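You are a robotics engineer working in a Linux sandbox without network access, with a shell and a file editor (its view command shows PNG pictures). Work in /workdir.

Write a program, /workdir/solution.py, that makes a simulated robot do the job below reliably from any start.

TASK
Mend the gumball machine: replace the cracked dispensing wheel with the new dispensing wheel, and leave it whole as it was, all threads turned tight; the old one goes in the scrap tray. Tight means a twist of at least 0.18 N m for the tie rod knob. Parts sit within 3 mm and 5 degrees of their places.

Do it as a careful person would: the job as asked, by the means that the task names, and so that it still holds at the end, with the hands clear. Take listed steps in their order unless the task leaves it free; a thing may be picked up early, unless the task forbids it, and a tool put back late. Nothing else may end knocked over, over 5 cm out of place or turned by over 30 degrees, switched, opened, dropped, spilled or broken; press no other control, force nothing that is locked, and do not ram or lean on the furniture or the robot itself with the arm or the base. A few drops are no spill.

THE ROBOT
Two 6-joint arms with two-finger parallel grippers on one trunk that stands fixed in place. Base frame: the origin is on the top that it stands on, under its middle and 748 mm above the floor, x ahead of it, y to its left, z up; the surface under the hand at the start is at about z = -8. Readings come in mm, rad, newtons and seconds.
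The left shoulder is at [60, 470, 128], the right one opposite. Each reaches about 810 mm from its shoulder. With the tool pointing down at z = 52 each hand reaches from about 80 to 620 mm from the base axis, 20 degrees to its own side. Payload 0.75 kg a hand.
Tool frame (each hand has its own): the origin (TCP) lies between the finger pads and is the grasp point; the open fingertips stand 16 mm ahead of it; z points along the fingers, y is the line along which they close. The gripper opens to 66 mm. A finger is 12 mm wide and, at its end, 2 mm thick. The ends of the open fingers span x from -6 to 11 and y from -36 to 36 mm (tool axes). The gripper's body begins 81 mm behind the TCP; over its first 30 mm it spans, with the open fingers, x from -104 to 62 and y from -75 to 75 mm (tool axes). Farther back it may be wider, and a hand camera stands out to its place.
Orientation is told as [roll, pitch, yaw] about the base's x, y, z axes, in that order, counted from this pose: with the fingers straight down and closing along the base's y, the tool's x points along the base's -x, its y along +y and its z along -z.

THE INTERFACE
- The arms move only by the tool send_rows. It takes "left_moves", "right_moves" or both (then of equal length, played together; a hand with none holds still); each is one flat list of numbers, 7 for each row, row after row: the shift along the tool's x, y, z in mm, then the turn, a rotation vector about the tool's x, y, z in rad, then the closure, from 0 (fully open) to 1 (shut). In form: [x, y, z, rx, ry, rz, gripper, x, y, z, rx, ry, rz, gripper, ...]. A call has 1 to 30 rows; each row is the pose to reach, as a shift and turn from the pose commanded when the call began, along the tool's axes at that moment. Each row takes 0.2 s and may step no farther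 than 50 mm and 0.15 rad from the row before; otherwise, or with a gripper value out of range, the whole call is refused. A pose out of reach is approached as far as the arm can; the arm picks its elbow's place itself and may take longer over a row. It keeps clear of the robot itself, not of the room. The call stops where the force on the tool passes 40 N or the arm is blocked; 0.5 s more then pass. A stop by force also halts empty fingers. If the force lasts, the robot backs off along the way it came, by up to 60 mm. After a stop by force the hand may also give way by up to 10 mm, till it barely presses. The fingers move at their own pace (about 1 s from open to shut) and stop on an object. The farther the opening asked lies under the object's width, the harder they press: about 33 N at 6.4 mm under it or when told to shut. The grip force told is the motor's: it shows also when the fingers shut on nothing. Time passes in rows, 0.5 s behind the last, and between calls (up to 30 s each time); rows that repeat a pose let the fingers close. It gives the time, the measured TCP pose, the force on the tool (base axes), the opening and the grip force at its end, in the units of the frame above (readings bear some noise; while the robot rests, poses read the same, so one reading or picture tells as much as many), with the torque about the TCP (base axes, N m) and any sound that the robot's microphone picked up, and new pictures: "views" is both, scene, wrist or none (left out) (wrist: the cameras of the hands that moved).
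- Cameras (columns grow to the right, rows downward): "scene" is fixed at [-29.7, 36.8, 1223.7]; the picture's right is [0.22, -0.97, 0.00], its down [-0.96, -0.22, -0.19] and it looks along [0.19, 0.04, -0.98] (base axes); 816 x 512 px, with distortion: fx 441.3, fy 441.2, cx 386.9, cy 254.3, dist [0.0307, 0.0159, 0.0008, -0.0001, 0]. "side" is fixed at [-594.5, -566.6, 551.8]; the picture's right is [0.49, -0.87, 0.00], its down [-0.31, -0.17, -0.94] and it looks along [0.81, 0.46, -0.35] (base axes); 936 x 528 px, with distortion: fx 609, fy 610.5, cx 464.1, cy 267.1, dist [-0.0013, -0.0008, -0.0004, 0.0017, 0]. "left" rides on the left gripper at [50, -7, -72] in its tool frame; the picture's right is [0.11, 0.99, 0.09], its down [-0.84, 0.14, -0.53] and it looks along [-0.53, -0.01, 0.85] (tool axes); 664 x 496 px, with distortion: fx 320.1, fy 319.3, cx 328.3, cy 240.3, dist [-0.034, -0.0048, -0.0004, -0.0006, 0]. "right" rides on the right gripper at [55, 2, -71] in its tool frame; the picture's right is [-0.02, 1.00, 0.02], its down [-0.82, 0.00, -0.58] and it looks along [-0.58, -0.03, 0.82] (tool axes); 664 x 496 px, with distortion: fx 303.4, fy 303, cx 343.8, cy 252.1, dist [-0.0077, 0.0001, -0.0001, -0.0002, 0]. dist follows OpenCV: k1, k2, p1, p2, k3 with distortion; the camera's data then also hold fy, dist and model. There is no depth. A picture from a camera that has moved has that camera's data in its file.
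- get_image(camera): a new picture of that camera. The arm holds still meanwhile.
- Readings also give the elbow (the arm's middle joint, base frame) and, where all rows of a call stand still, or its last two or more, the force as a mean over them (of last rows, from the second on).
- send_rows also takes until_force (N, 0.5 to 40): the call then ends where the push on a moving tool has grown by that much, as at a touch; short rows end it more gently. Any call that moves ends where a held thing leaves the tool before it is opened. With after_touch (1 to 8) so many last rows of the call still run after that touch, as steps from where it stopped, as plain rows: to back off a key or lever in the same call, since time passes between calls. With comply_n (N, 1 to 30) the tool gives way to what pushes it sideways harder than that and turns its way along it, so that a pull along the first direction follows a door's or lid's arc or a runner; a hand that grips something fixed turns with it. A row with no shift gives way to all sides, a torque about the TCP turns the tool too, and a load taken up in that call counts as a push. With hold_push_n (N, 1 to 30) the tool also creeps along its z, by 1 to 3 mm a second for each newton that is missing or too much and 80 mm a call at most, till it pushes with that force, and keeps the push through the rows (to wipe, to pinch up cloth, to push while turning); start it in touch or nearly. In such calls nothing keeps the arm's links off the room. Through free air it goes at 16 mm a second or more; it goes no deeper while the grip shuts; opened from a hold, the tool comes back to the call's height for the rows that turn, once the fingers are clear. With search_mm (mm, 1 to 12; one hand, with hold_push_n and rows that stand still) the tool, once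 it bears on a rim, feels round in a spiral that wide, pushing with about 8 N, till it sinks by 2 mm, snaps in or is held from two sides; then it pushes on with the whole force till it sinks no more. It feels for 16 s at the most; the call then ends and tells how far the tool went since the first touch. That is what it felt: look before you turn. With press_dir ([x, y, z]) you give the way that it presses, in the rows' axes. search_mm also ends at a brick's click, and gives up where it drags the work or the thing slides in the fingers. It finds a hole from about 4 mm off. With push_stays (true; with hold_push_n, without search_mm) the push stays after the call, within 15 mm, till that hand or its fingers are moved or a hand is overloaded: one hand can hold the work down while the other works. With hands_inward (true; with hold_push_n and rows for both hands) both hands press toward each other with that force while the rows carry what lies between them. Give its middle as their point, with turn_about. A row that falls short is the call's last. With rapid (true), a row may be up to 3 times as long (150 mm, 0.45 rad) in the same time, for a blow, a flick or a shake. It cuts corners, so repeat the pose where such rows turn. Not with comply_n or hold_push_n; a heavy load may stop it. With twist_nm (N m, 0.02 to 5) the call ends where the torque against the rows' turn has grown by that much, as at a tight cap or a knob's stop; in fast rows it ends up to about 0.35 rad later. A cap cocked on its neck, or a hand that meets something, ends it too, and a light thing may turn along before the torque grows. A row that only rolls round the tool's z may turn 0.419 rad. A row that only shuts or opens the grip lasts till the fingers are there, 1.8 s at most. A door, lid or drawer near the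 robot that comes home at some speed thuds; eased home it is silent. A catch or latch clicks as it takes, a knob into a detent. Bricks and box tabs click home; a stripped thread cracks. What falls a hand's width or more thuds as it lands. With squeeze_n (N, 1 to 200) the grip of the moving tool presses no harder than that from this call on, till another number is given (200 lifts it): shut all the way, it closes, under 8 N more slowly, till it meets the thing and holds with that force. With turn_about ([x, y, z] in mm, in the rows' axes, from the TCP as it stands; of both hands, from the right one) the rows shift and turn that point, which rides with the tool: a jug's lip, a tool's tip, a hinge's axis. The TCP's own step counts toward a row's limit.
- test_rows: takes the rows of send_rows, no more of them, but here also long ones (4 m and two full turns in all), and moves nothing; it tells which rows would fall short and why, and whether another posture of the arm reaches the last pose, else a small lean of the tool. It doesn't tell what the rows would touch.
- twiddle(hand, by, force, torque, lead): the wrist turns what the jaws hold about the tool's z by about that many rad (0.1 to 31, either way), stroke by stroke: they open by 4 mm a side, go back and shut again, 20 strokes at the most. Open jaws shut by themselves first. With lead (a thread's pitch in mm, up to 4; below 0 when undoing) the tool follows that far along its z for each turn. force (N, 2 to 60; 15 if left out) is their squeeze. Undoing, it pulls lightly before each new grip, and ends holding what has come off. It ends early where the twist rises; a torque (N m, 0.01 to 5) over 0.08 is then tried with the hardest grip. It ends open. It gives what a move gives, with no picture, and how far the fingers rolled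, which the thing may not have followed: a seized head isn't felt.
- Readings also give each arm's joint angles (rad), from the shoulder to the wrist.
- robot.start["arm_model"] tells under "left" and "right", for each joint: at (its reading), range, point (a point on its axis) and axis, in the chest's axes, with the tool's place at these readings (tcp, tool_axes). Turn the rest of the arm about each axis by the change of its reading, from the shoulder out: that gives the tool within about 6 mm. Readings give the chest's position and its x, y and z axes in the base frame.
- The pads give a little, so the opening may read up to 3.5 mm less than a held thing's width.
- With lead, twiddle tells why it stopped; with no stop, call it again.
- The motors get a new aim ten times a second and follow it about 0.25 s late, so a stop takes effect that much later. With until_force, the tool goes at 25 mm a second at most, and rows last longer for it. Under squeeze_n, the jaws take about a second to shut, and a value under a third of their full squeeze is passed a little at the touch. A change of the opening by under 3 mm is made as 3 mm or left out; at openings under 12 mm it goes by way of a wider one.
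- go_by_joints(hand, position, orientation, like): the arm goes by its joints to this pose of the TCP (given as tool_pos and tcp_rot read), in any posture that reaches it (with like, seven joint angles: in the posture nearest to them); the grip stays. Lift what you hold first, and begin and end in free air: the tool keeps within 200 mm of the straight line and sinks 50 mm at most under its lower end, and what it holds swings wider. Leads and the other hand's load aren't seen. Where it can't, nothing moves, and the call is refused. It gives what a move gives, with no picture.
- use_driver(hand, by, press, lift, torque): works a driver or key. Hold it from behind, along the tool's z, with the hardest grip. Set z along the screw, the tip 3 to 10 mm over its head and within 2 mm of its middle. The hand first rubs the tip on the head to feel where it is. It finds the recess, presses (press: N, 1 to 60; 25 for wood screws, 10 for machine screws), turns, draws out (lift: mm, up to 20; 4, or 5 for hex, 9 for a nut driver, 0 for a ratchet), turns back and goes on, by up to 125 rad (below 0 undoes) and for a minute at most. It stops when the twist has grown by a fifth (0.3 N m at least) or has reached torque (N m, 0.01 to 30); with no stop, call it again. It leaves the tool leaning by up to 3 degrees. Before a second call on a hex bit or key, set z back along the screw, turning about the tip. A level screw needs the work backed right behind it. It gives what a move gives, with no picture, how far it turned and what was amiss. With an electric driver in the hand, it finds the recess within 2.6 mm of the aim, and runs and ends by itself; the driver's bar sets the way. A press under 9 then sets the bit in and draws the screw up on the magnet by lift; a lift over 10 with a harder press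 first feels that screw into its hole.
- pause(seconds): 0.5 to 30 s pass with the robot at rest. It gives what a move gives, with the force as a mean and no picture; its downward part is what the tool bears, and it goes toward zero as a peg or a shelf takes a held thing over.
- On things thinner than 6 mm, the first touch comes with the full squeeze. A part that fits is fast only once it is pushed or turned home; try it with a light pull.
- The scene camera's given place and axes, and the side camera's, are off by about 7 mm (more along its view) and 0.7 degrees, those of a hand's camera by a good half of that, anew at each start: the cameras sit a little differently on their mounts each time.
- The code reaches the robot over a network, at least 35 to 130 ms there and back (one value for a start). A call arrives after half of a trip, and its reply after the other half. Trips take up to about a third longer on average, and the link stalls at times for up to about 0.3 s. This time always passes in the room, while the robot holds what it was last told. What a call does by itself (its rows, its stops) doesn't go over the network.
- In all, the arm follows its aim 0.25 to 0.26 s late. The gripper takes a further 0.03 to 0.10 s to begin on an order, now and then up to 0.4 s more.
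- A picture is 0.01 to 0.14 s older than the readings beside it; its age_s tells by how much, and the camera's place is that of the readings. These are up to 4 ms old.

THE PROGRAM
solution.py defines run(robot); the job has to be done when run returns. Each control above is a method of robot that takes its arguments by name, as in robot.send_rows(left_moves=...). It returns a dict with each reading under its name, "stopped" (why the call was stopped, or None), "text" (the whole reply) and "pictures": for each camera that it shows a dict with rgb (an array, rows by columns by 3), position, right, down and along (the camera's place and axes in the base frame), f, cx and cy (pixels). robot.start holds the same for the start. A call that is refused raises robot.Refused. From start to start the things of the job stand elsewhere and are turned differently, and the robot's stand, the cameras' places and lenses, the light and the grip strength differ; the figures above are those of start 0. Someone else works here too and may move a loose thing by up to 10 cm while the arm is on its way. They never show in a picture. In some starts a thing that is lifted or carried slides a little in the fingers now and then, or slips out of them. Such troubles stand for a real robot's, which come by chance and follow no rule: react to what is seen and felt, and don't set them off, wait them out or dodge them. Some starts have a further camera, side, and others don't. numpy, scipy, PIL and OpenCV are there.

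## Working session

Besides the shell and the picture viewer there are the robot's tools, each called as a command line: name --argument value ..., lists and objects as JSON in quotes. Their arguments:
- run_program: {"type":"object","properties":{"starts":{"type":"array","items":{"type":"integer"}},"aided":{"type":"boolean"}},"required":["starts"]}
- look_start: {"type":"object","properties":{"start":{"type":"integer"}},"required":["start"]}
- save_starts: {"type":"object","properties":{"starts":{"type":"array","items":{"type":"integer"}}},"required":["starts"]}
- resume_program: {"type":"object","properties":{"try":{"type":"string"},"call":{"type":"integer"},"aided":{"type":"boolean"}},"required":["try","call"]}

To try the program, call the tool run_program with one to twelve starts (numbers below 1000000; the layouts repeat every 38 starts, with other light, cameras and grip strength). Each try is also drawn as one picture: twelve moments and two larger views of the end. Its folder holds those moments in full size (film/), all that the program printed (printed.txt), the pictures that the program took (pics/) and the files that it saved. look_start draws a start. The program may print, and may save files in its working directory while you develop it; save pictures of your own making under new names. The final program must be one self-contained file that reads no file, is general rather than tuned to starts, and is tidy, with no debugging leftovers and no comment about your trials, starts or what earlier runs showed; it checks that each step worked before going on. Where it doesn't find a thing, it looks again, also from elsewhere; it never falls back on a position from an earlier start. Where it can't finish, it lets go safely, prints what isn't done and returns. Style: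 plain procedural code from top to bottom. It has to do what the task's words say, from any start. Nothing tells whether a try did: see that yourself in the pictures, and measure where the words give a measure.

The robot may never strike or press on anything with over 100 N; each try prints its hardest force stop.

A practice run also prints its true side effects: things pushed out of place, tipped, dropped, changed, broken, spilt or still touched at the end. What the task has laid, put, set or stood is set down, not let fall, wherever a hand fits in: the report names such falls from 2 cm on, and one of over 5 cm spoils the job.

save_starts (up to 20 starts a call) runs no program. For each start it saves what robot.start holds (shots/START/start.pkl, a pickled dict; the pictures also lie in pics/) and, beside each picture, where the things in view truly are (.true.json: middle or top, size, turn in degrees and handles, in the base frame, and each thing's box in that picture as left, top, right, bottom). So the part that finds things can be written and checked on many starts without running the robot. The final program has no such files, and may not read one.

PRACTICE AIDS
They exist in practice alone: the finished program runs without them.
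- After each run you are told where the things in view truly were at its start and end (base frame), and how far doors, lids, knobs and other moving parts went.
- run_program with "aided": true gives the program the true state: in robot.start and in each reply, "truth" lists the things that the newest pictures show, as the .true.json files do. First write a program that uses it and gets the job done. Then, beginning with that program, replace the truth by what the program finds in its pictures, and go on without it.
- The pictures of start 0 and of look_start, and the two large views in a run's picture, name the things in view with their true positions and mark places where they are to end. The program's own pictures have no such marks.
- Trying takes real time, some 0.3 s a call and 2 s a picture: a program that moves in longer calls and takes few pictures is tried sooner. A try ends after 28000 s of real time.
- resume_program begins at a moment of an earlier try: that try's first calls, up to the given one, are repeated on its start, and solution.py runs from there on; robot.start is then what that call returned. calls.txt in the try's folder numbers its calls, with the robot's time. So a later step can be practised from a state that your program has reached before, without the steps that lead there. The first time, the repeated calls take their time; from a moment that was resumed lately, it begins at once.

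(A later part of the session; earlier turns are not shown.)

View /workdir/pics/m0.png

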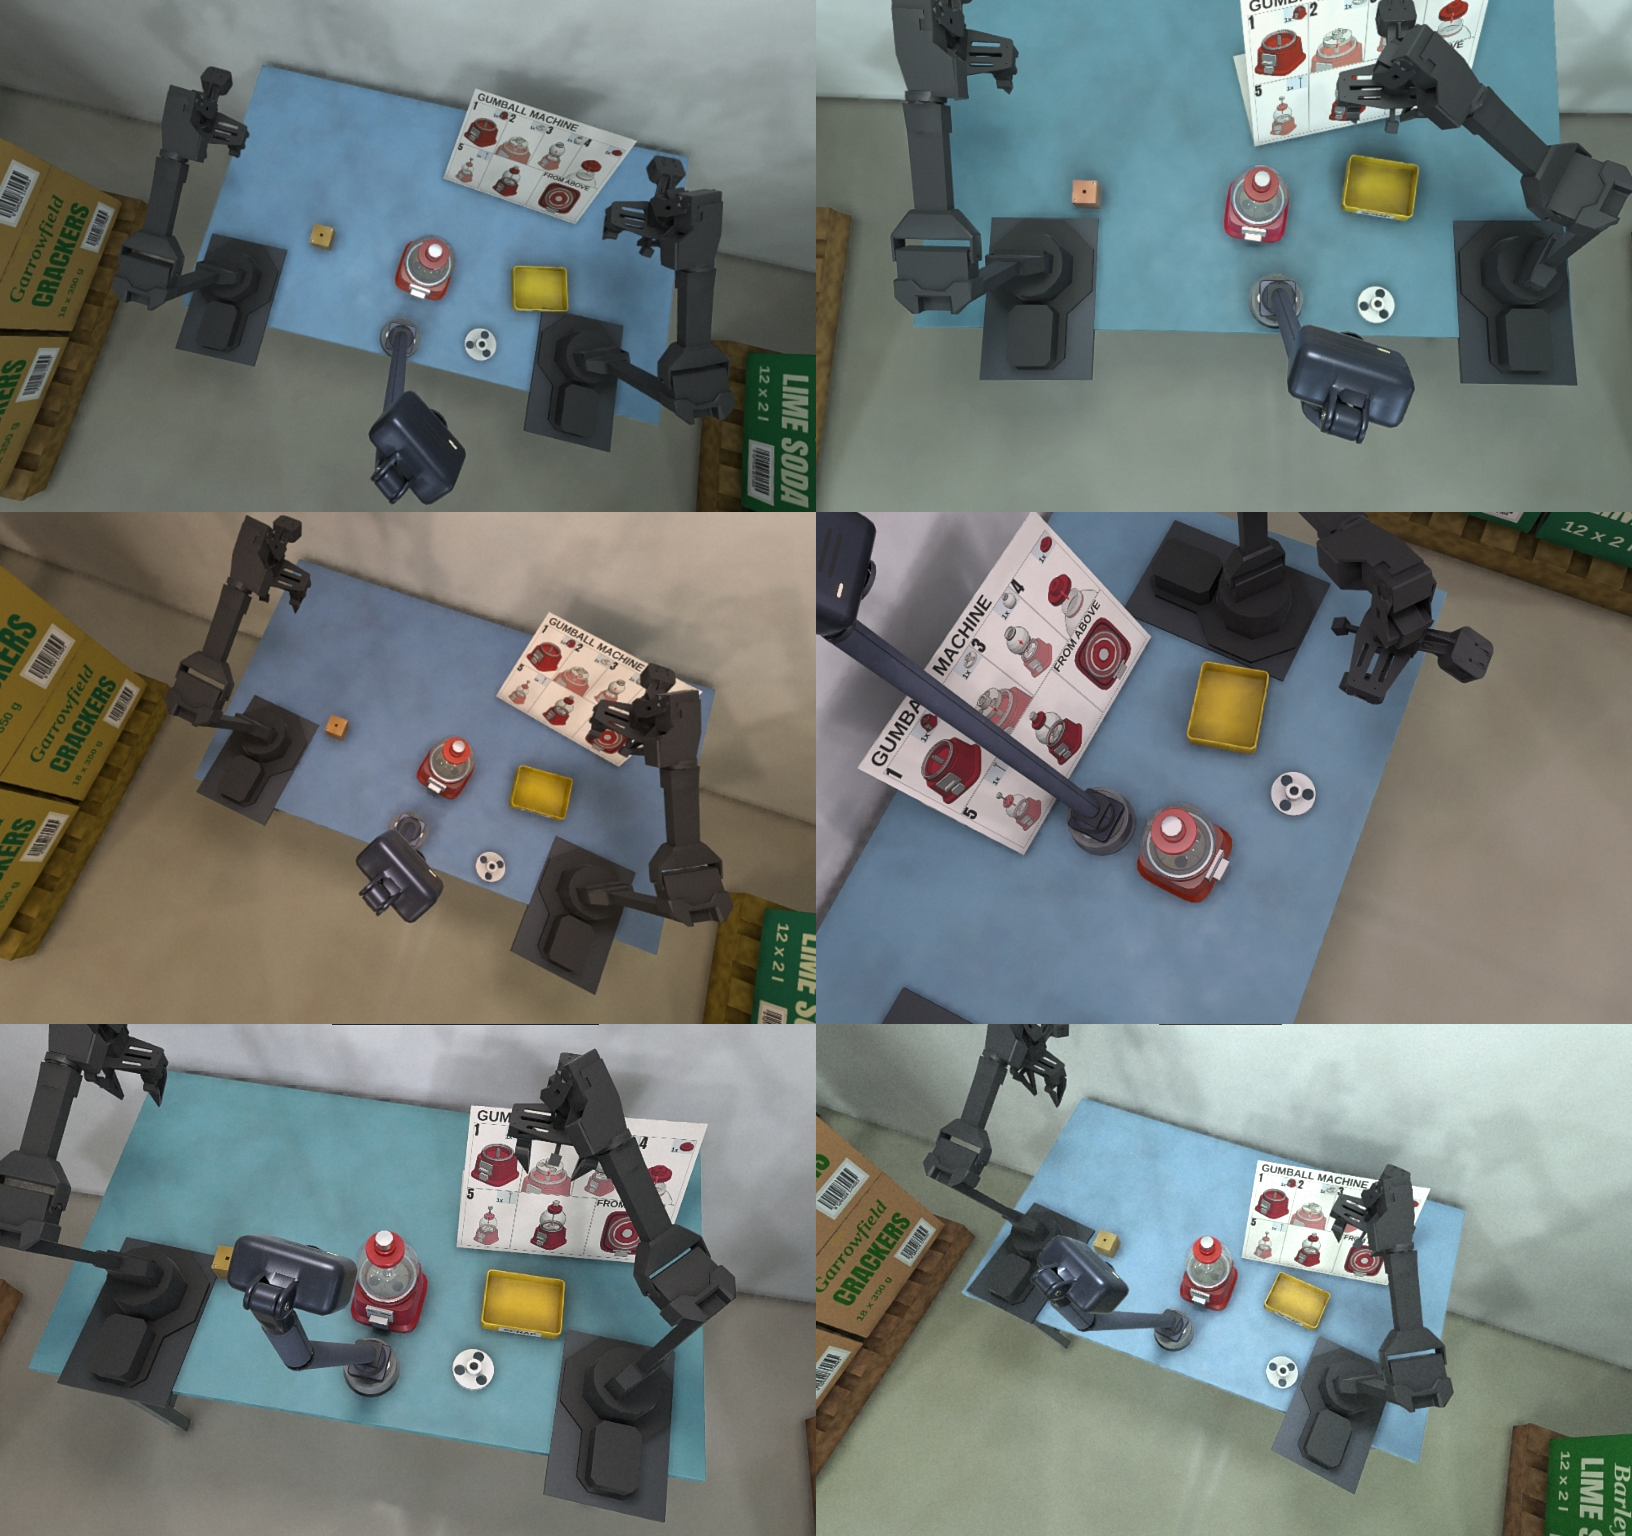

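```bash
cd /workdir && cat > summ2.py <<'E'
import json,glob,pickle
for s in range(40):
    th={}
    for f in glob.glob(f'shots/{s}/pics/*.true.json'):
        for t in json.load(open(f))['things']: th[t['name']]=t
    d=pickle.load(open(f'shots/{s}/start.pkl','rb'))
    def g(n):
        t=th.get(n)
        if not t: return 'NA'
        return '(%4d,%4d) y%4d'%(t['centre'][0],t['centre'][1],t['yaw'])
    k=th['tie rod knob']
    print('%2d'%s,'M',g('tie rod knob'),'top',k['foot_top_z'][1],'L',k['size'][2],'W',g('new dispensing wheel'),th.get('new dispensing wheel',{}).get('tilt'),'T',g('scrap tray'),'Lf',g('machine leaflet'),'z',th['scrap tray']['foot_top_z'][0],'cam',d['pictures']['scene']['position'].round(),d['pictures']['scene']['f'],len(d['pictures']))
E
python3 summ2.py; python3 -c "
from PIL import Image
for k in range(6,40,12):
    W=Image.new('RGB',(612*3,384*4))
    for i in range(12):
        if k+i<40: W.paste(Image.open(f'shots/{k+i}/pics/000_scene.png').resize((612,384),Image.LANCZOS),((i%3)*612,(i//3)*384))
    W.save(f'pics/m{k}.png')
"
```

```text
 0 M ( 196, -27) y -96 top 263.0 L 154.0 W (  32,-213) y-104 0 T ( 213,-340) y -79 Lf ( 538,-232) y -98 z -8.0 cam [ -30.   37. 1224.] 441.3 4
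 1 M ( 186,  39) y -98 top 230.0 L 132.0 W (  -6,-199) y 128 0 T ( 231,-211) y-100 Lf ( 474,-153) y -77 z -3.0 cam [-107.   96. 1223.] 606.3 4
 2 M ( 201, -22) y -96 top 247.0 L 141.0 W (  12,-236) y-140 0 T ( 254,-279) y -80 Lf ( 535,-266) y -97 z -2.0 cam [-134.   -6. 1232.] 446.9 4
 3 M ( 149,  10) y  88 top 238.0 L 138.0 W ( 268, 180) y -69 0 T ( 105, 270) y 105 Lf NA z -5.0 cam [ 317. -125. 1178.] 709.1 4
 4 M ( 156,   1) y -92 top 256.0 L 148.0 W (  42,-194) y  17 0 T ( 196,-266) y -86 Lf ( 425,-311) y -83 z -4.0 cam [-327. -162. 1193.] 634.9 4
 5 M ( 170, -22) y -83 top 259.0 L 152.0 W (  30,-311) y  -4 0 T ( 229,-268) y -90 Lf ( 433,-250) y -75 z -9.0 cam [-236. -258. 1189.] 447.7 4
 6 M ( 200,  81) y-105 top 231.0 L 133.0 W (  64,-194) y -24 0 T ( 228,-187) y-107 Lf ( 488, -89) y -99 z -3.0 cam [-340. -188. 1321.] 702.1 4
 7 M ( 194,  49) y-107 top 261.0 L 151.0 W (   7,-165) y -83 0 T ( 182,-236) y -94 Lf ( 436,-124) y-115 z -5.0 cam [ -47.  286. 1136.] 716.2 4
 8 M ( 195, -23) y -96 top 230.0 L 136.0 W (  40,-273) y -39 0 T ( 236,-294) y -81 Lf ( 421,-151) y -86 z -10.0 cam [-112. -291. 1124.] 427.6 4
 9 M ( 202,   0) y -87 top 244.0 L 142.0 W (  85,-147) y  84 0 T ( 204,-253) y-101 Lf ( 422,-356) y-108 z -7.0 cam [-169.   32. 1194.] 702.1 4
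10 M ( 168, -45) y-106 top 223.0 L 132.0 W (   8,-307) y  22 0 T ( 195,-310) y -90 Lf ( 414,-254) y-107 z -9.0 cam [ -83.   44. 1173.] 471.6 4
11 M ( 198, -43) y -98 top 254.0 L 148.0 W ( 115,-177) y 174 0 T ( 227,-323) y -81 Lf ( 456,-354) y-100 z -6.0 cam [-124.   -8. 1225.] 614.7 4
12 M ( 153,  -6) y -87 top 264.0 L 153.0 W (  63,-213) y  47 0 T ( 205,-257) y -84 Lf ( 455,-170) y -86 z -6.0 cam [-146.   25. 1202.] 604.3 4
13 M ( 185,  35) y -91 top 230.0 L 136.0 W ( 178,-137) y  77 0 T (  30,-230) y 110 Lf ( 506,-234) y -84 z -10.0 cam [-142.   98. 1227.] 692.3 4
14 M ( 185,  52) y-102 top 240.0 L 140.0 W (  33,-113) y  80 0 T ( 188,-181) y -95 Lf ( 457,-103) y -87 z -6.0 cam [-133. -221. 1043.] 573.0 4
15 M ( 193, -19) y -86 top 244.0 L 139.0 W ( 100,-312) y -18 0 T ( 250,-305) y -84 Lf ( 494,-287) y -72 z -1.0 cam [-118.   62. 1252.] 695.2 4
16 M ( 188,  -8) y -74 top 255.0 L 146.0 W (  81,-197) y -18 0 T ( 223,-235) y -98 Lf ( 536,-185) y-103 z -2.0 cam [-132.  120. 1157.] 709.1 4
17 M ( 186, -59) y -89 top 250.0 L 146.0 W (  75,-295) y -79 0 T ( 257,-300) y -89 Lf ( 512,-236) y -96 z -7.0 cam [-141.  303. 1154.] 695.2 4
18 M ( 199, -15) y -99 top 260.0 L 149.0 W (  52,-177) y 152 0 T ( 203,-188) y -88 Lf ( 501,-277) y -87 z -2.0 cam [  22.   83. 1281.] 661.6 4
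19 M ( 160,  10) y -79 top 246.0 L 143.0 W (  46,-164) y 178 0 T ( 174,-266) y -89 Lf ( 471,-270) y -86 z -6.0 cam [-310.  -63. 1558.] 688.3 4
20 M ( 180,  14) y -89 top 247.0 L 143.0 W ( 142,-109) y-126 0 T ( 181,-263) y-105 Lf ( 410,-277) y -82 z -5.0 cam [  36.  124. 1231.] 702.1 4
21 M ( 143, -14) y -88 top 237.0 L 136.0 W (  72,-291) y -24 0 T ( 187,-292) y -91 Lf ( 447,-317) y -91 z -2.0 cam [-203.    3. 1218.] 701.8 4
22 M ( 172,  -2) y -97 top 242.0 L 141.0 W (  16,-198) y 101 0 T ( 210,-261) y -82 Lf ( 489,-163) y-105 z -6.0 cam [-153.  296. 1098.] 681.5 4
23 M ( 207,  70) y-102 top 228.0 L 131.0 W (  40,-127) y -88 0 T ( 219,-195) y-100 Lf ( 427,-163) y -84 z -3.0 cam [-220.  -82. 1041.] 602.1 4
24 M ( 147,  17) y -81 top 261.0 L 149.0 W (  28,-198) y 142 0 T ( 181,-259) y -82 Lf ( 432,-221) y -97 z -1.0 cam [-150.  339. 1143.] 695.2 4
25 M ( 182,  25) y -93 top 253.0 L 149.0 W (  79,-202) y -85 0 T ( 262,-245) y -90 Lf ( 454,-186) y -80 z -9.0 cam [ -36.  209. 1210.] 695.2 4
26 M ( 167, -33) y -95 top 233.0 L 136.0 W (  27,-274) y -14 0 T ( 212,-304) y -94 Lf ( 452,-319) y -88 z -7.0 cam [-401.  157. 1537.] 688.3 4
27 M ( 175,  16) y -76 top 227.0 L 132.0 W (  39,-129) y  -6 0 T ( 205,-250) y -82 Lf ( 465,-117) y -97 z -5.0 cam [-104.  375. 1089.] 694.8 4
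28 M ( 187,   0) y -78 top 243.0 L 141.0 W (  98,-224) y  97 0 T ( 232,-263) y -80 Lf ( 505,-227) y -87 z -5.0 cam [-352.  -50. 1506.] 688.3 4
29 M ( 160,  10) y -94 top 233.0 L 137.0 W (   5,-156) y   6 0 T ( 183,-253) y -98 Lf ( 461,-148) y -81 z -9.0 cam [-237.  -32. 1155.] 583.1 4
30 M ( 190, -41) y -79 top 234.0 L 135.0 W (  49,-235) y-169 0 T ( 225,-309) y -76 Lf ( 498,-241) y -81 z -4.0 cam [-241. -183. 1184.] 523.7 4
31 M ( 194,  56) y -88 top 224.0 L 131.0 W (   5,-159) y  57 0 T ( 174,-127) y 175 Lf ( 560,-123) y -89 z -7.0 cam [  13. -161. 1126.] 450.8 4
32 M ( 173,  74) y -99 top 251.0 L 147.0 W (  -3,-144) y 167 0 T ( 214,-219) y -98 Lf ( 469,-116) y-101 z -8.0 cam [-139.  268. 1128.] 681.5 4
33 M ( 147,   4) y -81 top 256.0 L 147.0 W (  45,-190) y  94 0 T ( 177,-280) y -89 Lf ( 424,-210) y -97 z -2.0 cam [ -29.  -24. 1203.] 403.9 4
34 M ( 186, -38) y -68 top 261.0 L 152.0 W (  54,-283) y 158 0 T ( 236,-301) y -95 Lf ( 436,-224) y -90 z -6.0 cam [-251. -167. 1168.] 545.4 4
35 M ( 187,  29) y-101 top 230.0 L 132.0 W (  91, -96) y 119 0 T ( 219,-225) y -99 Lf ( 488,-111) y -81 z -3.0 cam [-347. -122. 1433.] 688.3 4
36 M ( 169, -30) y -92 top 256.0 L 149.0 W (  24,-264) y  97 0 T ( 217,-285) y -87 Lf ( 435,-148) y -86 z -6.0 cam [-200.   58. 1217.] 522.4 4
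37 M ( 176, -36) y -83 top 251.0 L 145.0 W (  33,-299) y  47 0 T ( 170,-313) y-109 Lf ( 414,-239) y -77 z -4.0 cam [-114. -141. 1201.] 445.0 4
38 M ( 196, -27) y -96 top 263.0 L 154.0 W (  32,-213) y-104 0 T ( 213,-340) y -79 Lf ( 538,-232) y -98 z -8.0 cam [ -81. -167. 1194.] 416.4 4
39 M ( 186,  39) y -98 top 230.0 L 132.0 W (  -6,-199) y 128 0 T ( 231,-211) y-100 Lf ( 474,-153) y -77 z -3.0 cam [-122.   59. 1220.] 518.8 4
```

View /workdir/pics/m6.png

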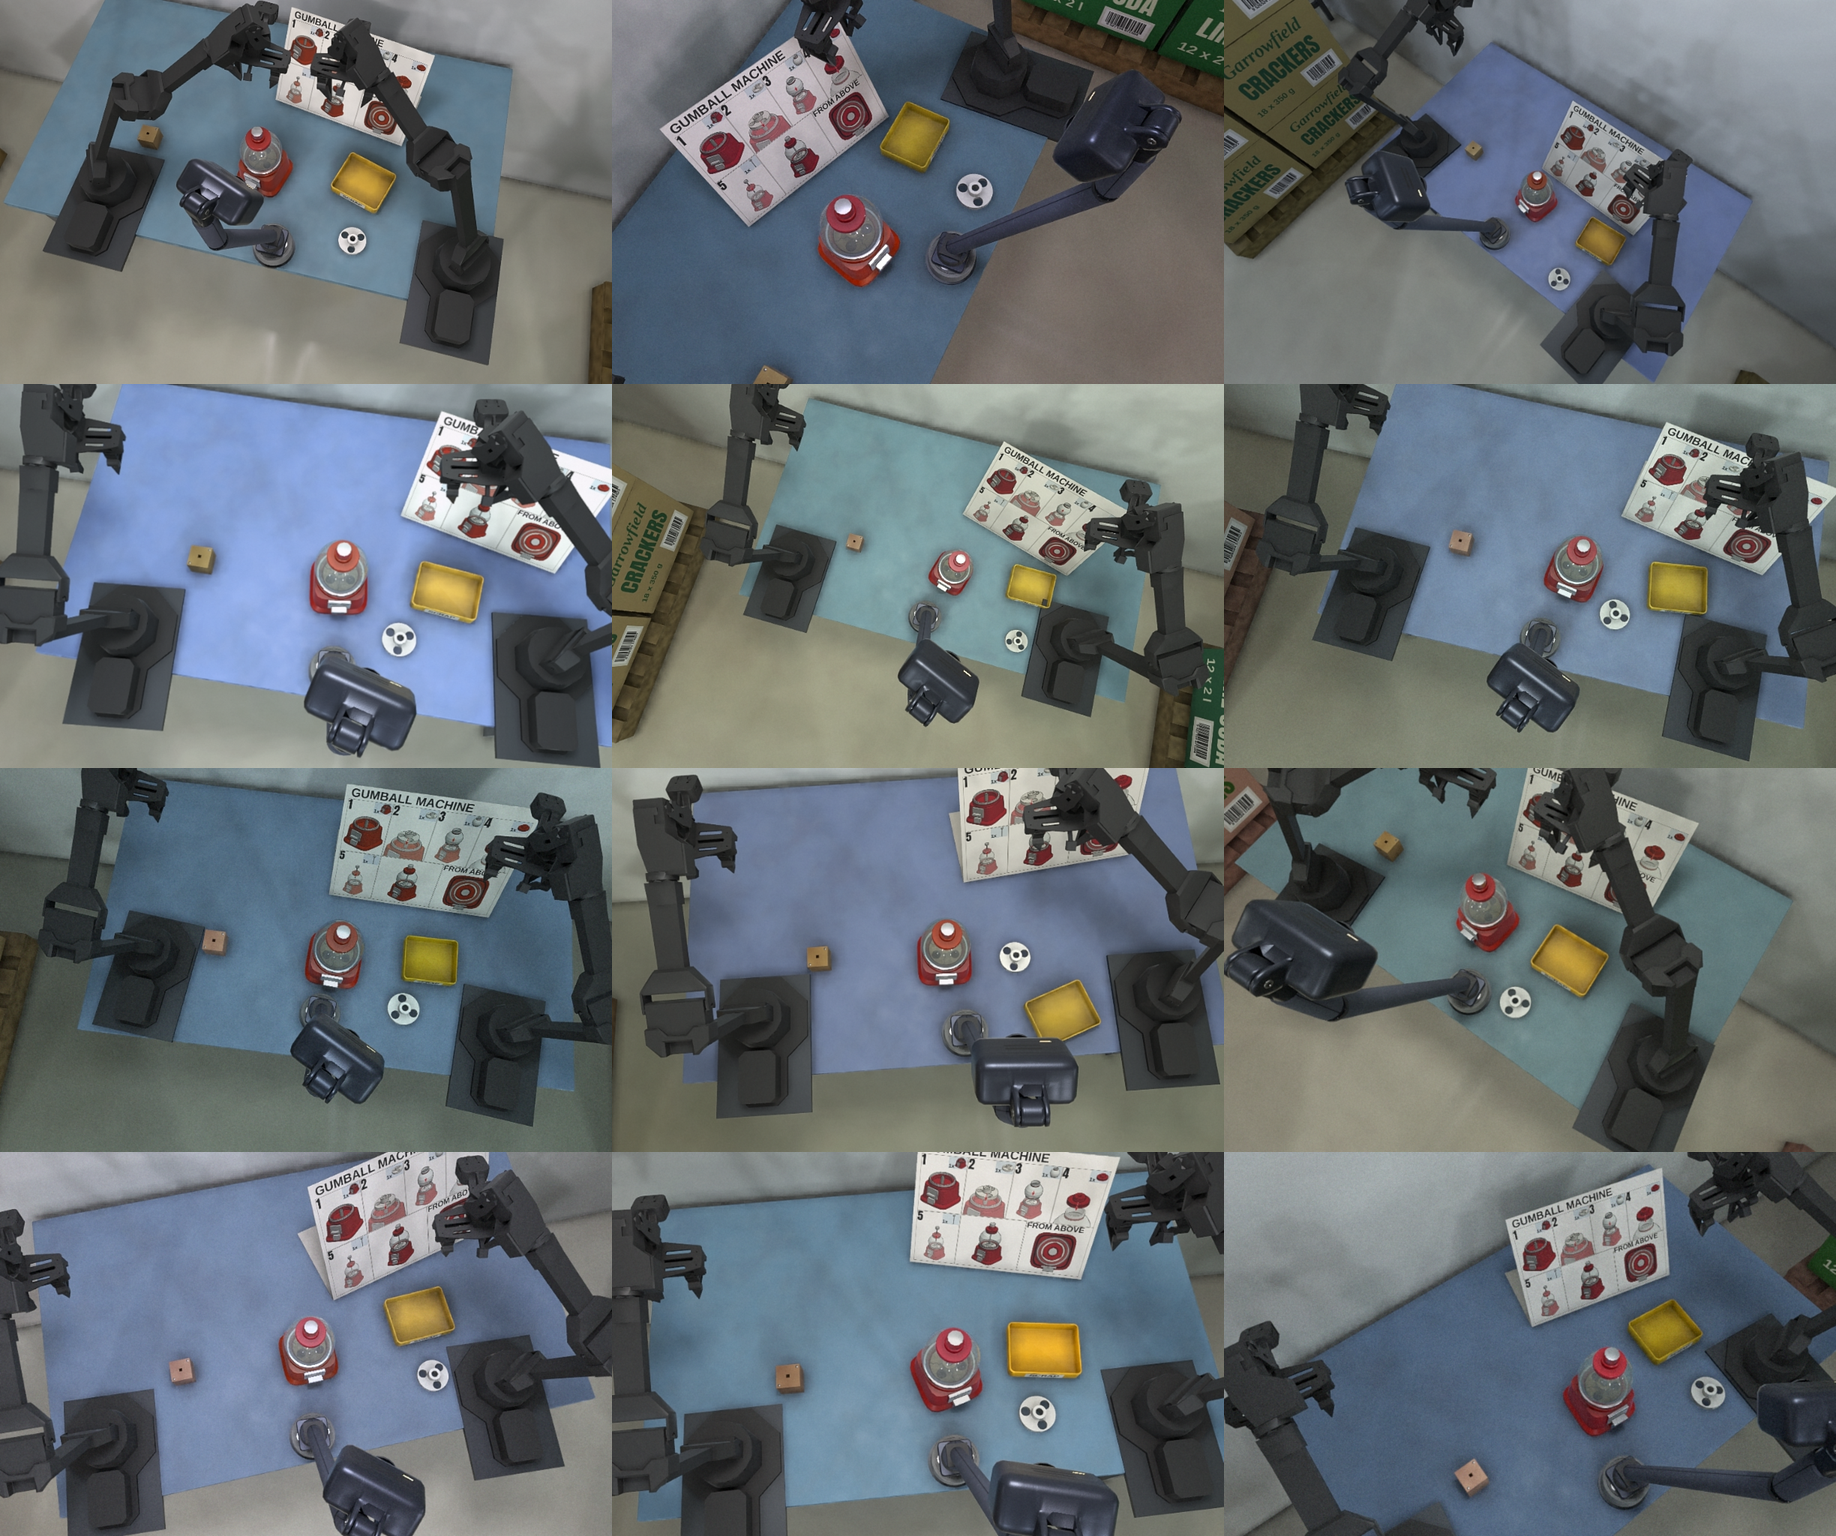

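View /workdir/pics/m18.png

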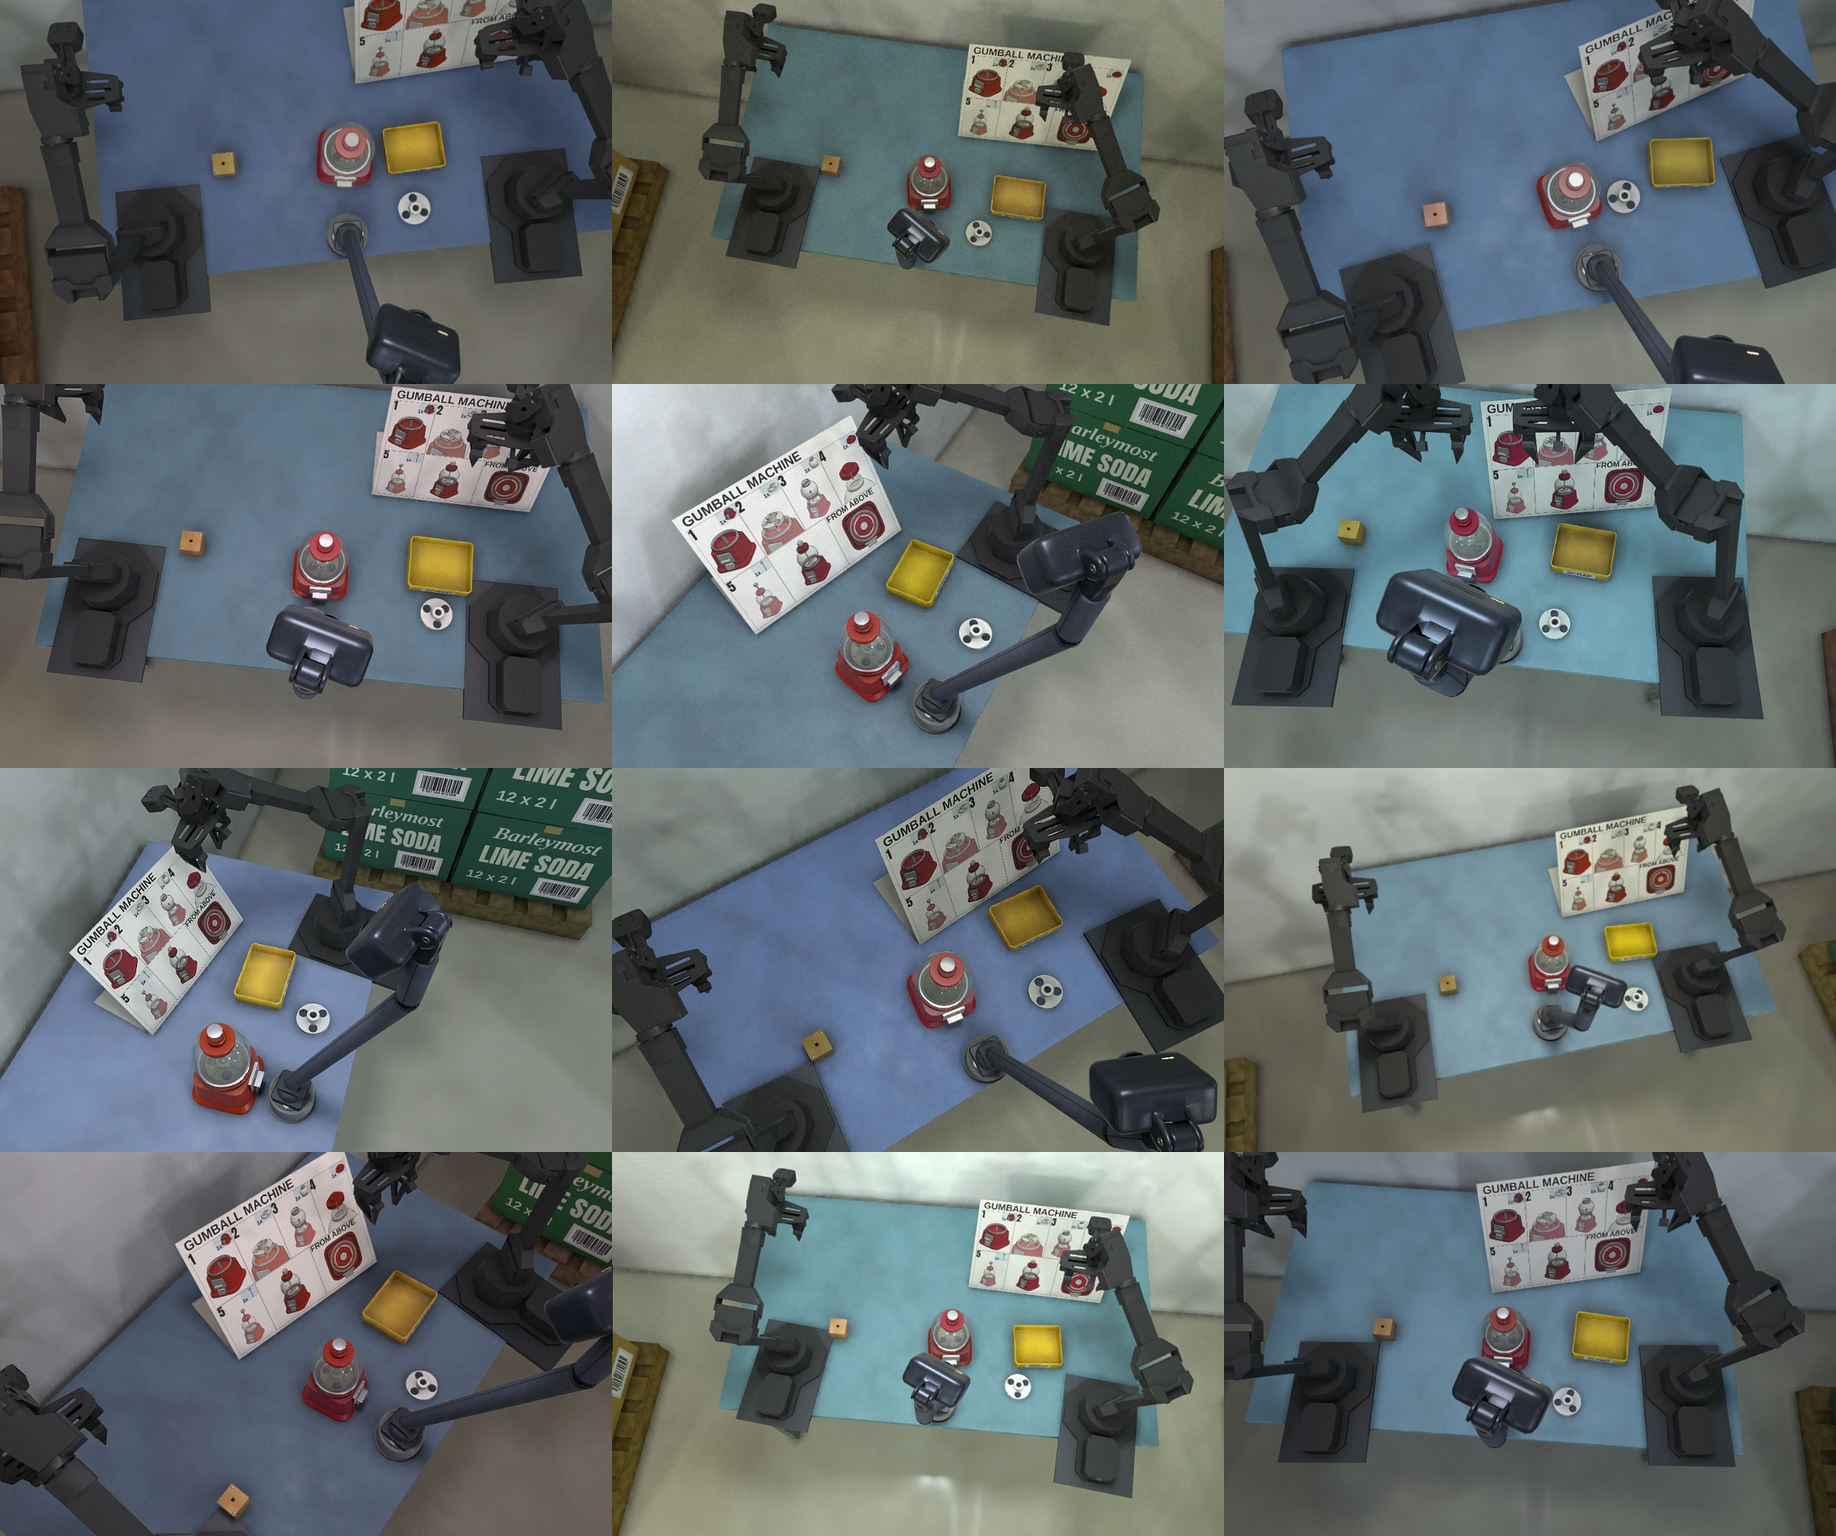

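View /workdir/pics/m30.png

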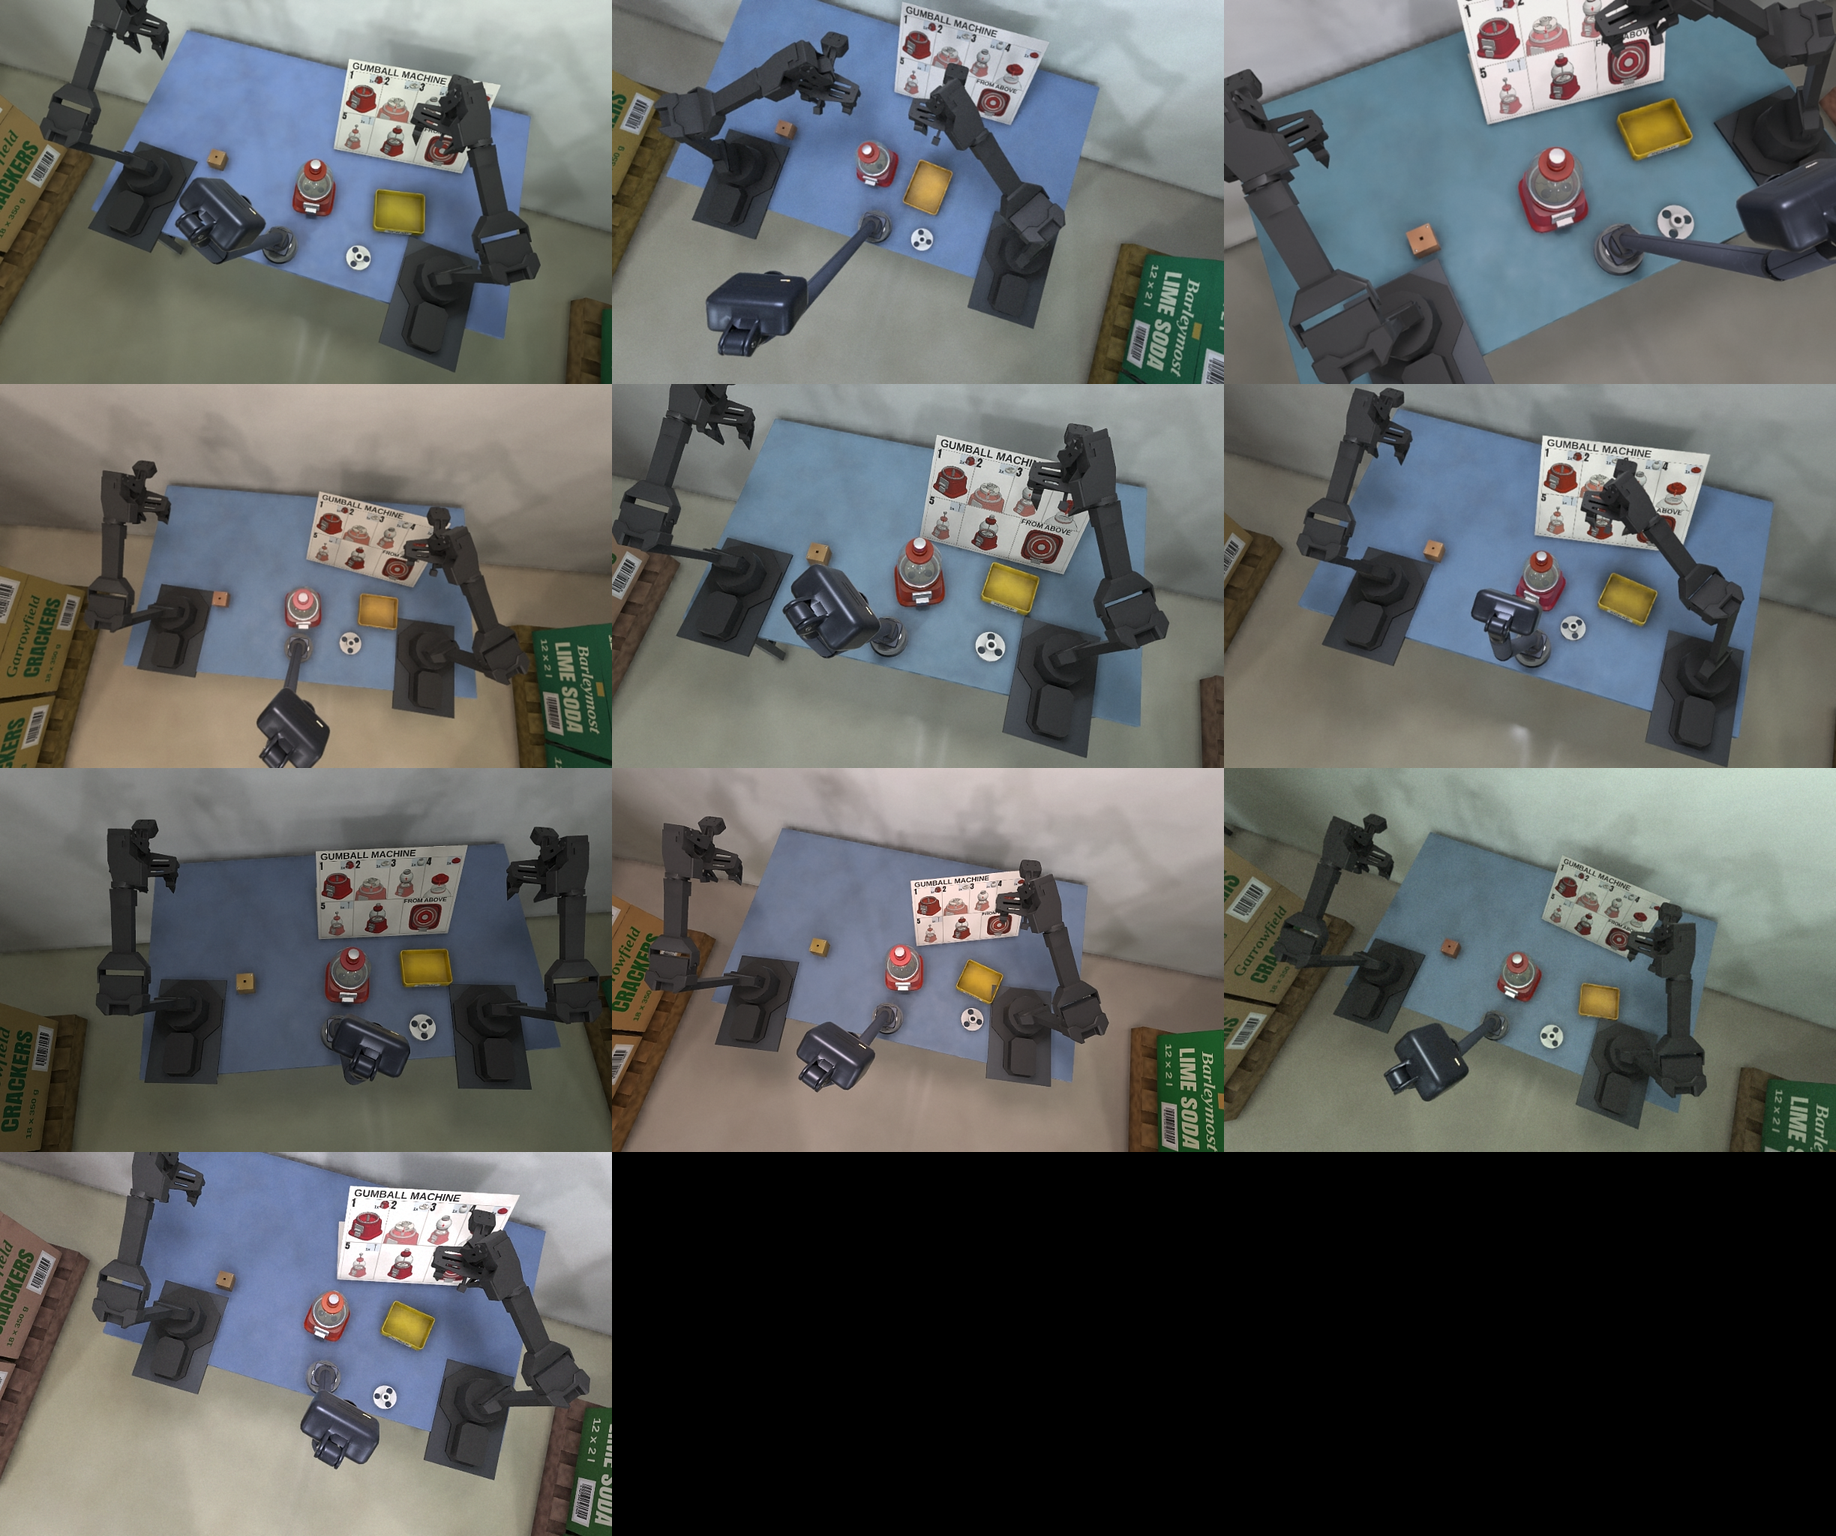

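```bash
cd /workdir && cat > crops.py <<'E'
import json
from PIL import Image
W=Image.new('RGB',(1600,900))
L=[]
for s in range(40):
    th={t['name']:t for t in json.load(open(f'shots/{s}/pics/000_side.true.json'))['things']}
    if 'machine globe' in th:
        b=th['machine globe']['box']; L.append((b[2]-b[0],s,b))
L.sort(reverse=True)
print([(w,s) for w,s,b in L])
for i,(w,s,b) in enumerate(L[:8]):
    cx=(b[0]+b[2])/2; cy=(b[1]+b[3])/2+w*.15
    im=Image.open(f'shots/{s}/pics/000_side.png').crop((int(cx-w*1.15),int(cy-w*1.3),int(cx+w*1.15),int(cy+w*1.3))).resize((400,450),Image.LANCZOS)
    W.paste(im,((i%4)*400,(i//4)*450))
W.save('pics/c.png')
for s in range(40):
    c=json.load(open(f'shots/{s}/pics/000_side.json')); print(s,c['position'],c['f'],end=' | ')
E
python3 crops.py
```

```text
[(84, 31), (83, 9), (80, 36), (79, 5), (78, 25), (78, 11), (77, 28), (77, 18), (77, 17), (77, 15), (76, 19), (75, 38), (75, 4), (74, 35), (74, 0), (73, 29), (73, 24), (73, 23), (72, 27), (72, 8), (71, 34), (71, 30), (71, 2), (70, 26), (70, 20), (70, 6), (70, 1), (68, 39), (68, 7), (66, 10), (65, 16), (62, 33), (61, 12), (60, 22), (59, 3), (58, 14), (57, 37), (54, 21), (53, 13), (49, 32)]
0 [-594.5, -566.6, 551.8] 609.0 | 1 [-648.8, 732.0, 408.9] 724.7 | 2 [-491.4, 780.8, 538.8] 696.4 | 3 [1056.1, -1024.5, 428.1] 717.5 | 4 [-365.9, -865.0, 643.3] 690.4 | 5 [-724.7, 616.6, 433.9] 696.4 | 6 [-552.4, -532.3, 362.5] 639.0 | 7 [-398.1, -573.7, 621.5] 543.6 | 8 [-439.5, 771.9, 589.6] 710.4 | 9 [132.7, 1000.7, 392.6] 724.7 | 10 [-707.3, -374.4, 595.5] 643.3 | 11 [-367.4, 767.9, 654.3] 710.4 | 12 [-933.3, 856.9, 533.3] 710.4 | 13 [-932.6, 874.3, 559.5] 689.5 | 14 [-645.0, -962.7, 471.9] 689.5 | 15 [-578.8, 613.5, 667.6] 724.7 | 16 [-923.9, -590.2, 519.1] 710.4 | 17 [-488.1, 767.8, 472.1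] 717.5 | 18 [-591.3, -715.5, 489.3] 696.4 | 19 [-586.9, -744.4, 409.0] 703.4 | 20 [-340.0, -724.2, 646.6] 616.1 | 21 [-501.8, 1190.3, 578.8] 710.4 | 22 [31.8, 1269.6, 606.9] 703.4 | 23 [-394.8, -762.0, 410.6] 716.7 | 24 [-522.1, -652.4, 601.1] 622.7 | 25 [-603.5, 502.6, 781.5] 696.4 | 26 [-448.7, 877.3, 417.6] 717.5 | 27 [-511.2, -582.3, 576.6] 681.0 | 28 [-473.6, -710.5, 587.4] 704.6 | 29 [-395.5, 896.7, 462.5] 703.4 | 30 [-677.1, 606.8, 553.9] 717.5 | 31 [-478.2, 518.1, 584.5] 689.5 | 32 [-1145.1, -1006.9, 536.0] 710.4 | 33 [-944.7, -749.8, 491.7] 710.4 | 34 [-486.0, -742.7, 527.2] 600.2 | 35 [-322.2, -737.6, 380.9] 653.0 | 36 [-370.9, 825.3, 596.8] 732.0 | 37 [-807.9, 883.0, 770.0] 717.5 | 38 [195.5, -881.8, 612.6] 578.8 | 39 [-575.6, 722.8, 619.5] 703.4 | 
```

View /workdir/pics/c.png

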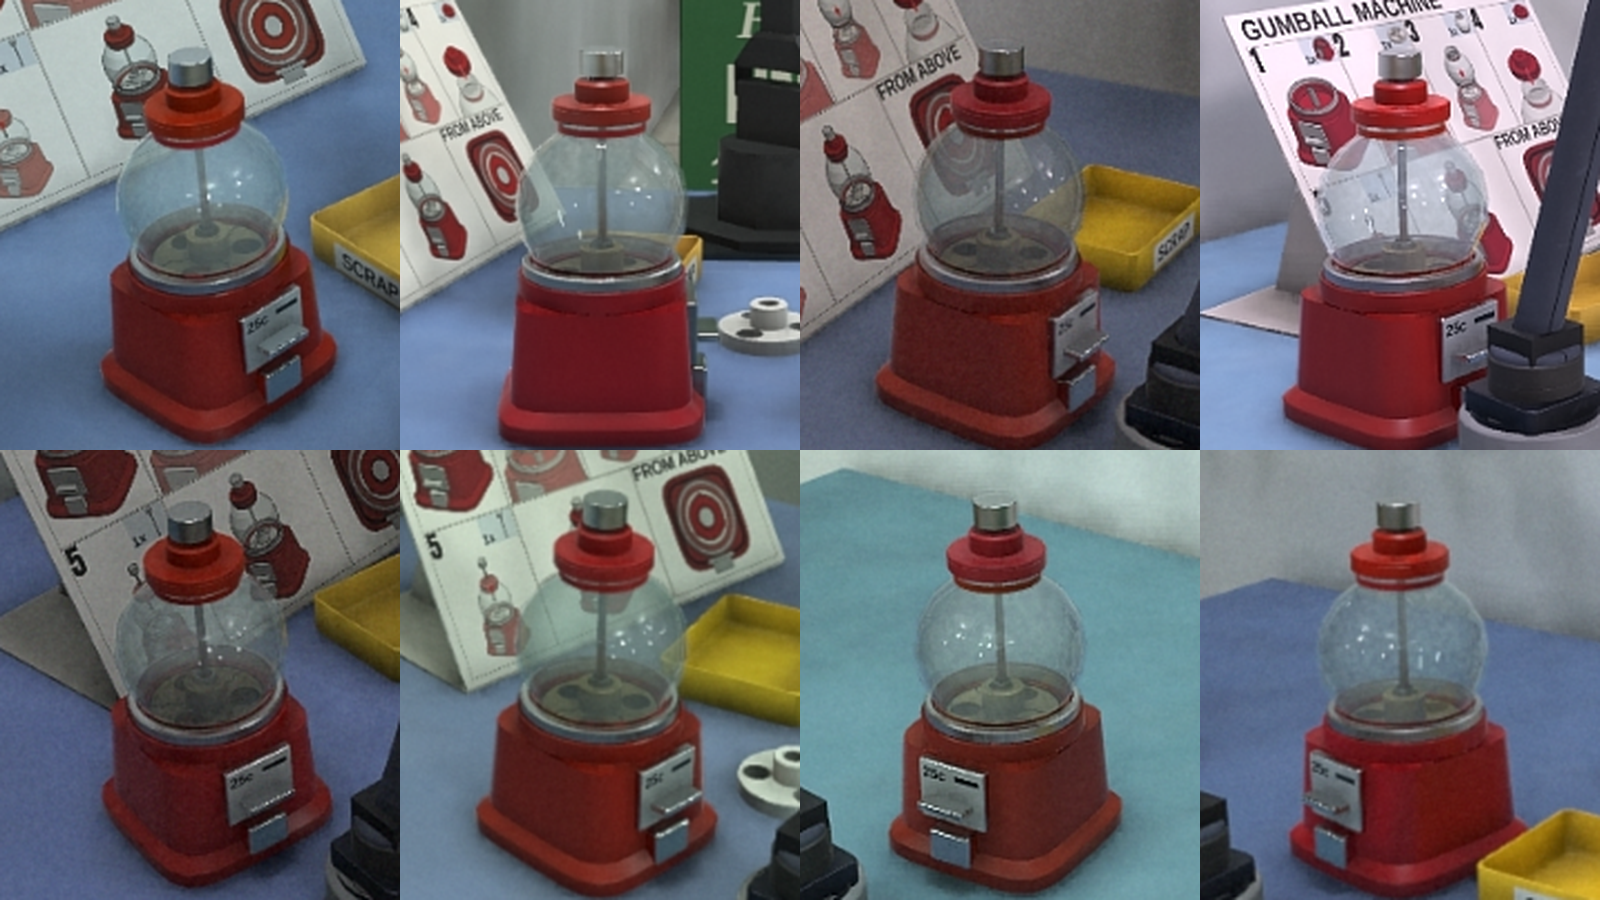

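```bash
cd /workdir && mkdir -p dev && cat > dev/lib0.py <<'E'
import numpy as np, cv2, pickle, time
from scipy.spatial.transform import Rotation as Rot
R0=np.diag([-1.,1.,-1.])
def rpy(r,p,y): return Rot.from_euler('xyz',[r,p,y]).as_matrix()@R0
def to_rpy(R): return Rot.from_matrix(R@R0).as_euler('xyz')
def rv(R): return Rot.from_matrix(R).as_rotvec()
def rm(v): return Rot.from_rotvec(v).as_matrix()
S={}
def init(robot):
    S['robot']=robot; S['last']=robot.start
    S['cmd']={h:read(h) for h in ('left','right')}
    S['grip']={'left':0.,'right':0.}
def read(h,r=None):
    r=r or S['last']
    return np.array(r[h+'_tool_pos'],float), rpy(*r[h+'_tcp_rot'])
def show(tag,h):
    r=S['last']; p,R=read(h); pc,Rc=S['cmd'][h]
    print('%s t=%.1f %s pos %s rot %s err %s %s F %s T %s gap %.1f gf %.1f stop=%s'%(tag,r['clock'],h,p,r[h+'_tcp_rot'],(p-pc).round(1),np.degrees(rv(R@Rc.T)).round(1),r[h+'_ft_force'],r[h+'_torque'],r[h+'_finger_gap'],r[h+'_grasp_force'],r['stopped']))
def move(h,p=None,R=None,g=None,step=30.,rstep=.12,hold=0,**kw):
    p0,Rc=S['cmd'][h]
    p=p0 if p is None else np.array(p,float); R=Rc if R is None else R
    if g is not None: S['grip'][h]=g
    d=Rc.T@(p-p0); w=rv(Rc.T@R)
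    n=max(1,int(np.ceil(max(np.linalg.norm(d)/step,np.linalg.norm(w)/rstep))))
    if n+hold>30:
        f=(30-hold)/n
        move(h,p0+(p-p0)*f*.999,Rc@rm(w*f*.999),g,step,rstep,0,**kw)
        if S['last']['stopped']: return S['last']
        return move(h,p,R,g,step,rstep,hold,**kw)
    rows=[]
    for i in list(range(1,n+1))+[n]*hold: rows+=list(d*i/n)+list(w*i/n)+[S['grip'][h]]
    r=S['robot'].send_rows(**{h+'_moves':[float(x) for x in rows]},**kw)
    S['last']=r; S['cmd'][h]=(p,R)
    return r
def look(cam,tag=None):
    r=S['robot'].get_image(camera=cam)
    if tag: pickle.dump({'r':r,'last':{k:v for k,v in S['last'].items() if k!='pictures'}},open(tag+'.pkl','wb'))
    return r
def truth(r): return {t['name']:t for t in r['truth']}
E
cat > dev/e1.py <<'E'
def run(robot):
    init(robot)
    print(robot.start['truth'])
    print([a for a in dir(robot) if not a.startswith('_')])
    M=np.array([196,-27,263.])
    r=move('right',[200,-250,330],rpy(0,-.45,0)); print(r['text']); print(r.keys()); show('a','right')
    r=look('right','leaf'); print(r['text']); print(r.keys())
    r=move('right',[330,-230,270],rpy(0,-.45,0)); show('a','right')
    r=look('right','leaf2')
    move('right',[200,-250,330],rpy(0,0,.5)); show('b','right')
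    move('right',[32,-213,200],rpy(0,0,1.57)); show('b','right')
    look('right','w1')
    move('right',[32,-213,80],rpy(0,0,1.57)); show('b','right')
    look('right','w2')
    move('right',[32,-213,330],rpy(0,0,1.57)); show('b','right')
    move('right',[196,-27,330],rpy(0,0,1.27)); show('c','right'); print(S['last']['text'])
    look('right','m1')
    print(robot.test_rows(right_moves=[0,0,-100,0,0,0,0, 0,0,-150,0,0,0,0, 0,0,-200,0,0,0,0])['text'])
    move('right',[150,-180,330],rpy(0,0,1.27)); show('c','right')
    move('right',[160,-140,240],rpy(0,-.6,1.27)); show('c','right')
    look('right','m2')
    move('left',[196,-27,330],rpy(0,0,-1.3)); show('c','left'); print(S['last']['text'])
    print(robot.test_rows(left_moves=[0,0,-50,0,0,0,0, 0,0,-100,0,0,0,0, 0,0,-150,0,0,0,0, 0,0,-200,0,0,0,0])['text'])
    look('left','m3'); look('right','m4'); look('side','m5'); look('scene','m6')
E
cat dev/lib0.py dev/e1.py > solution.py
```

```text
(no output)
```

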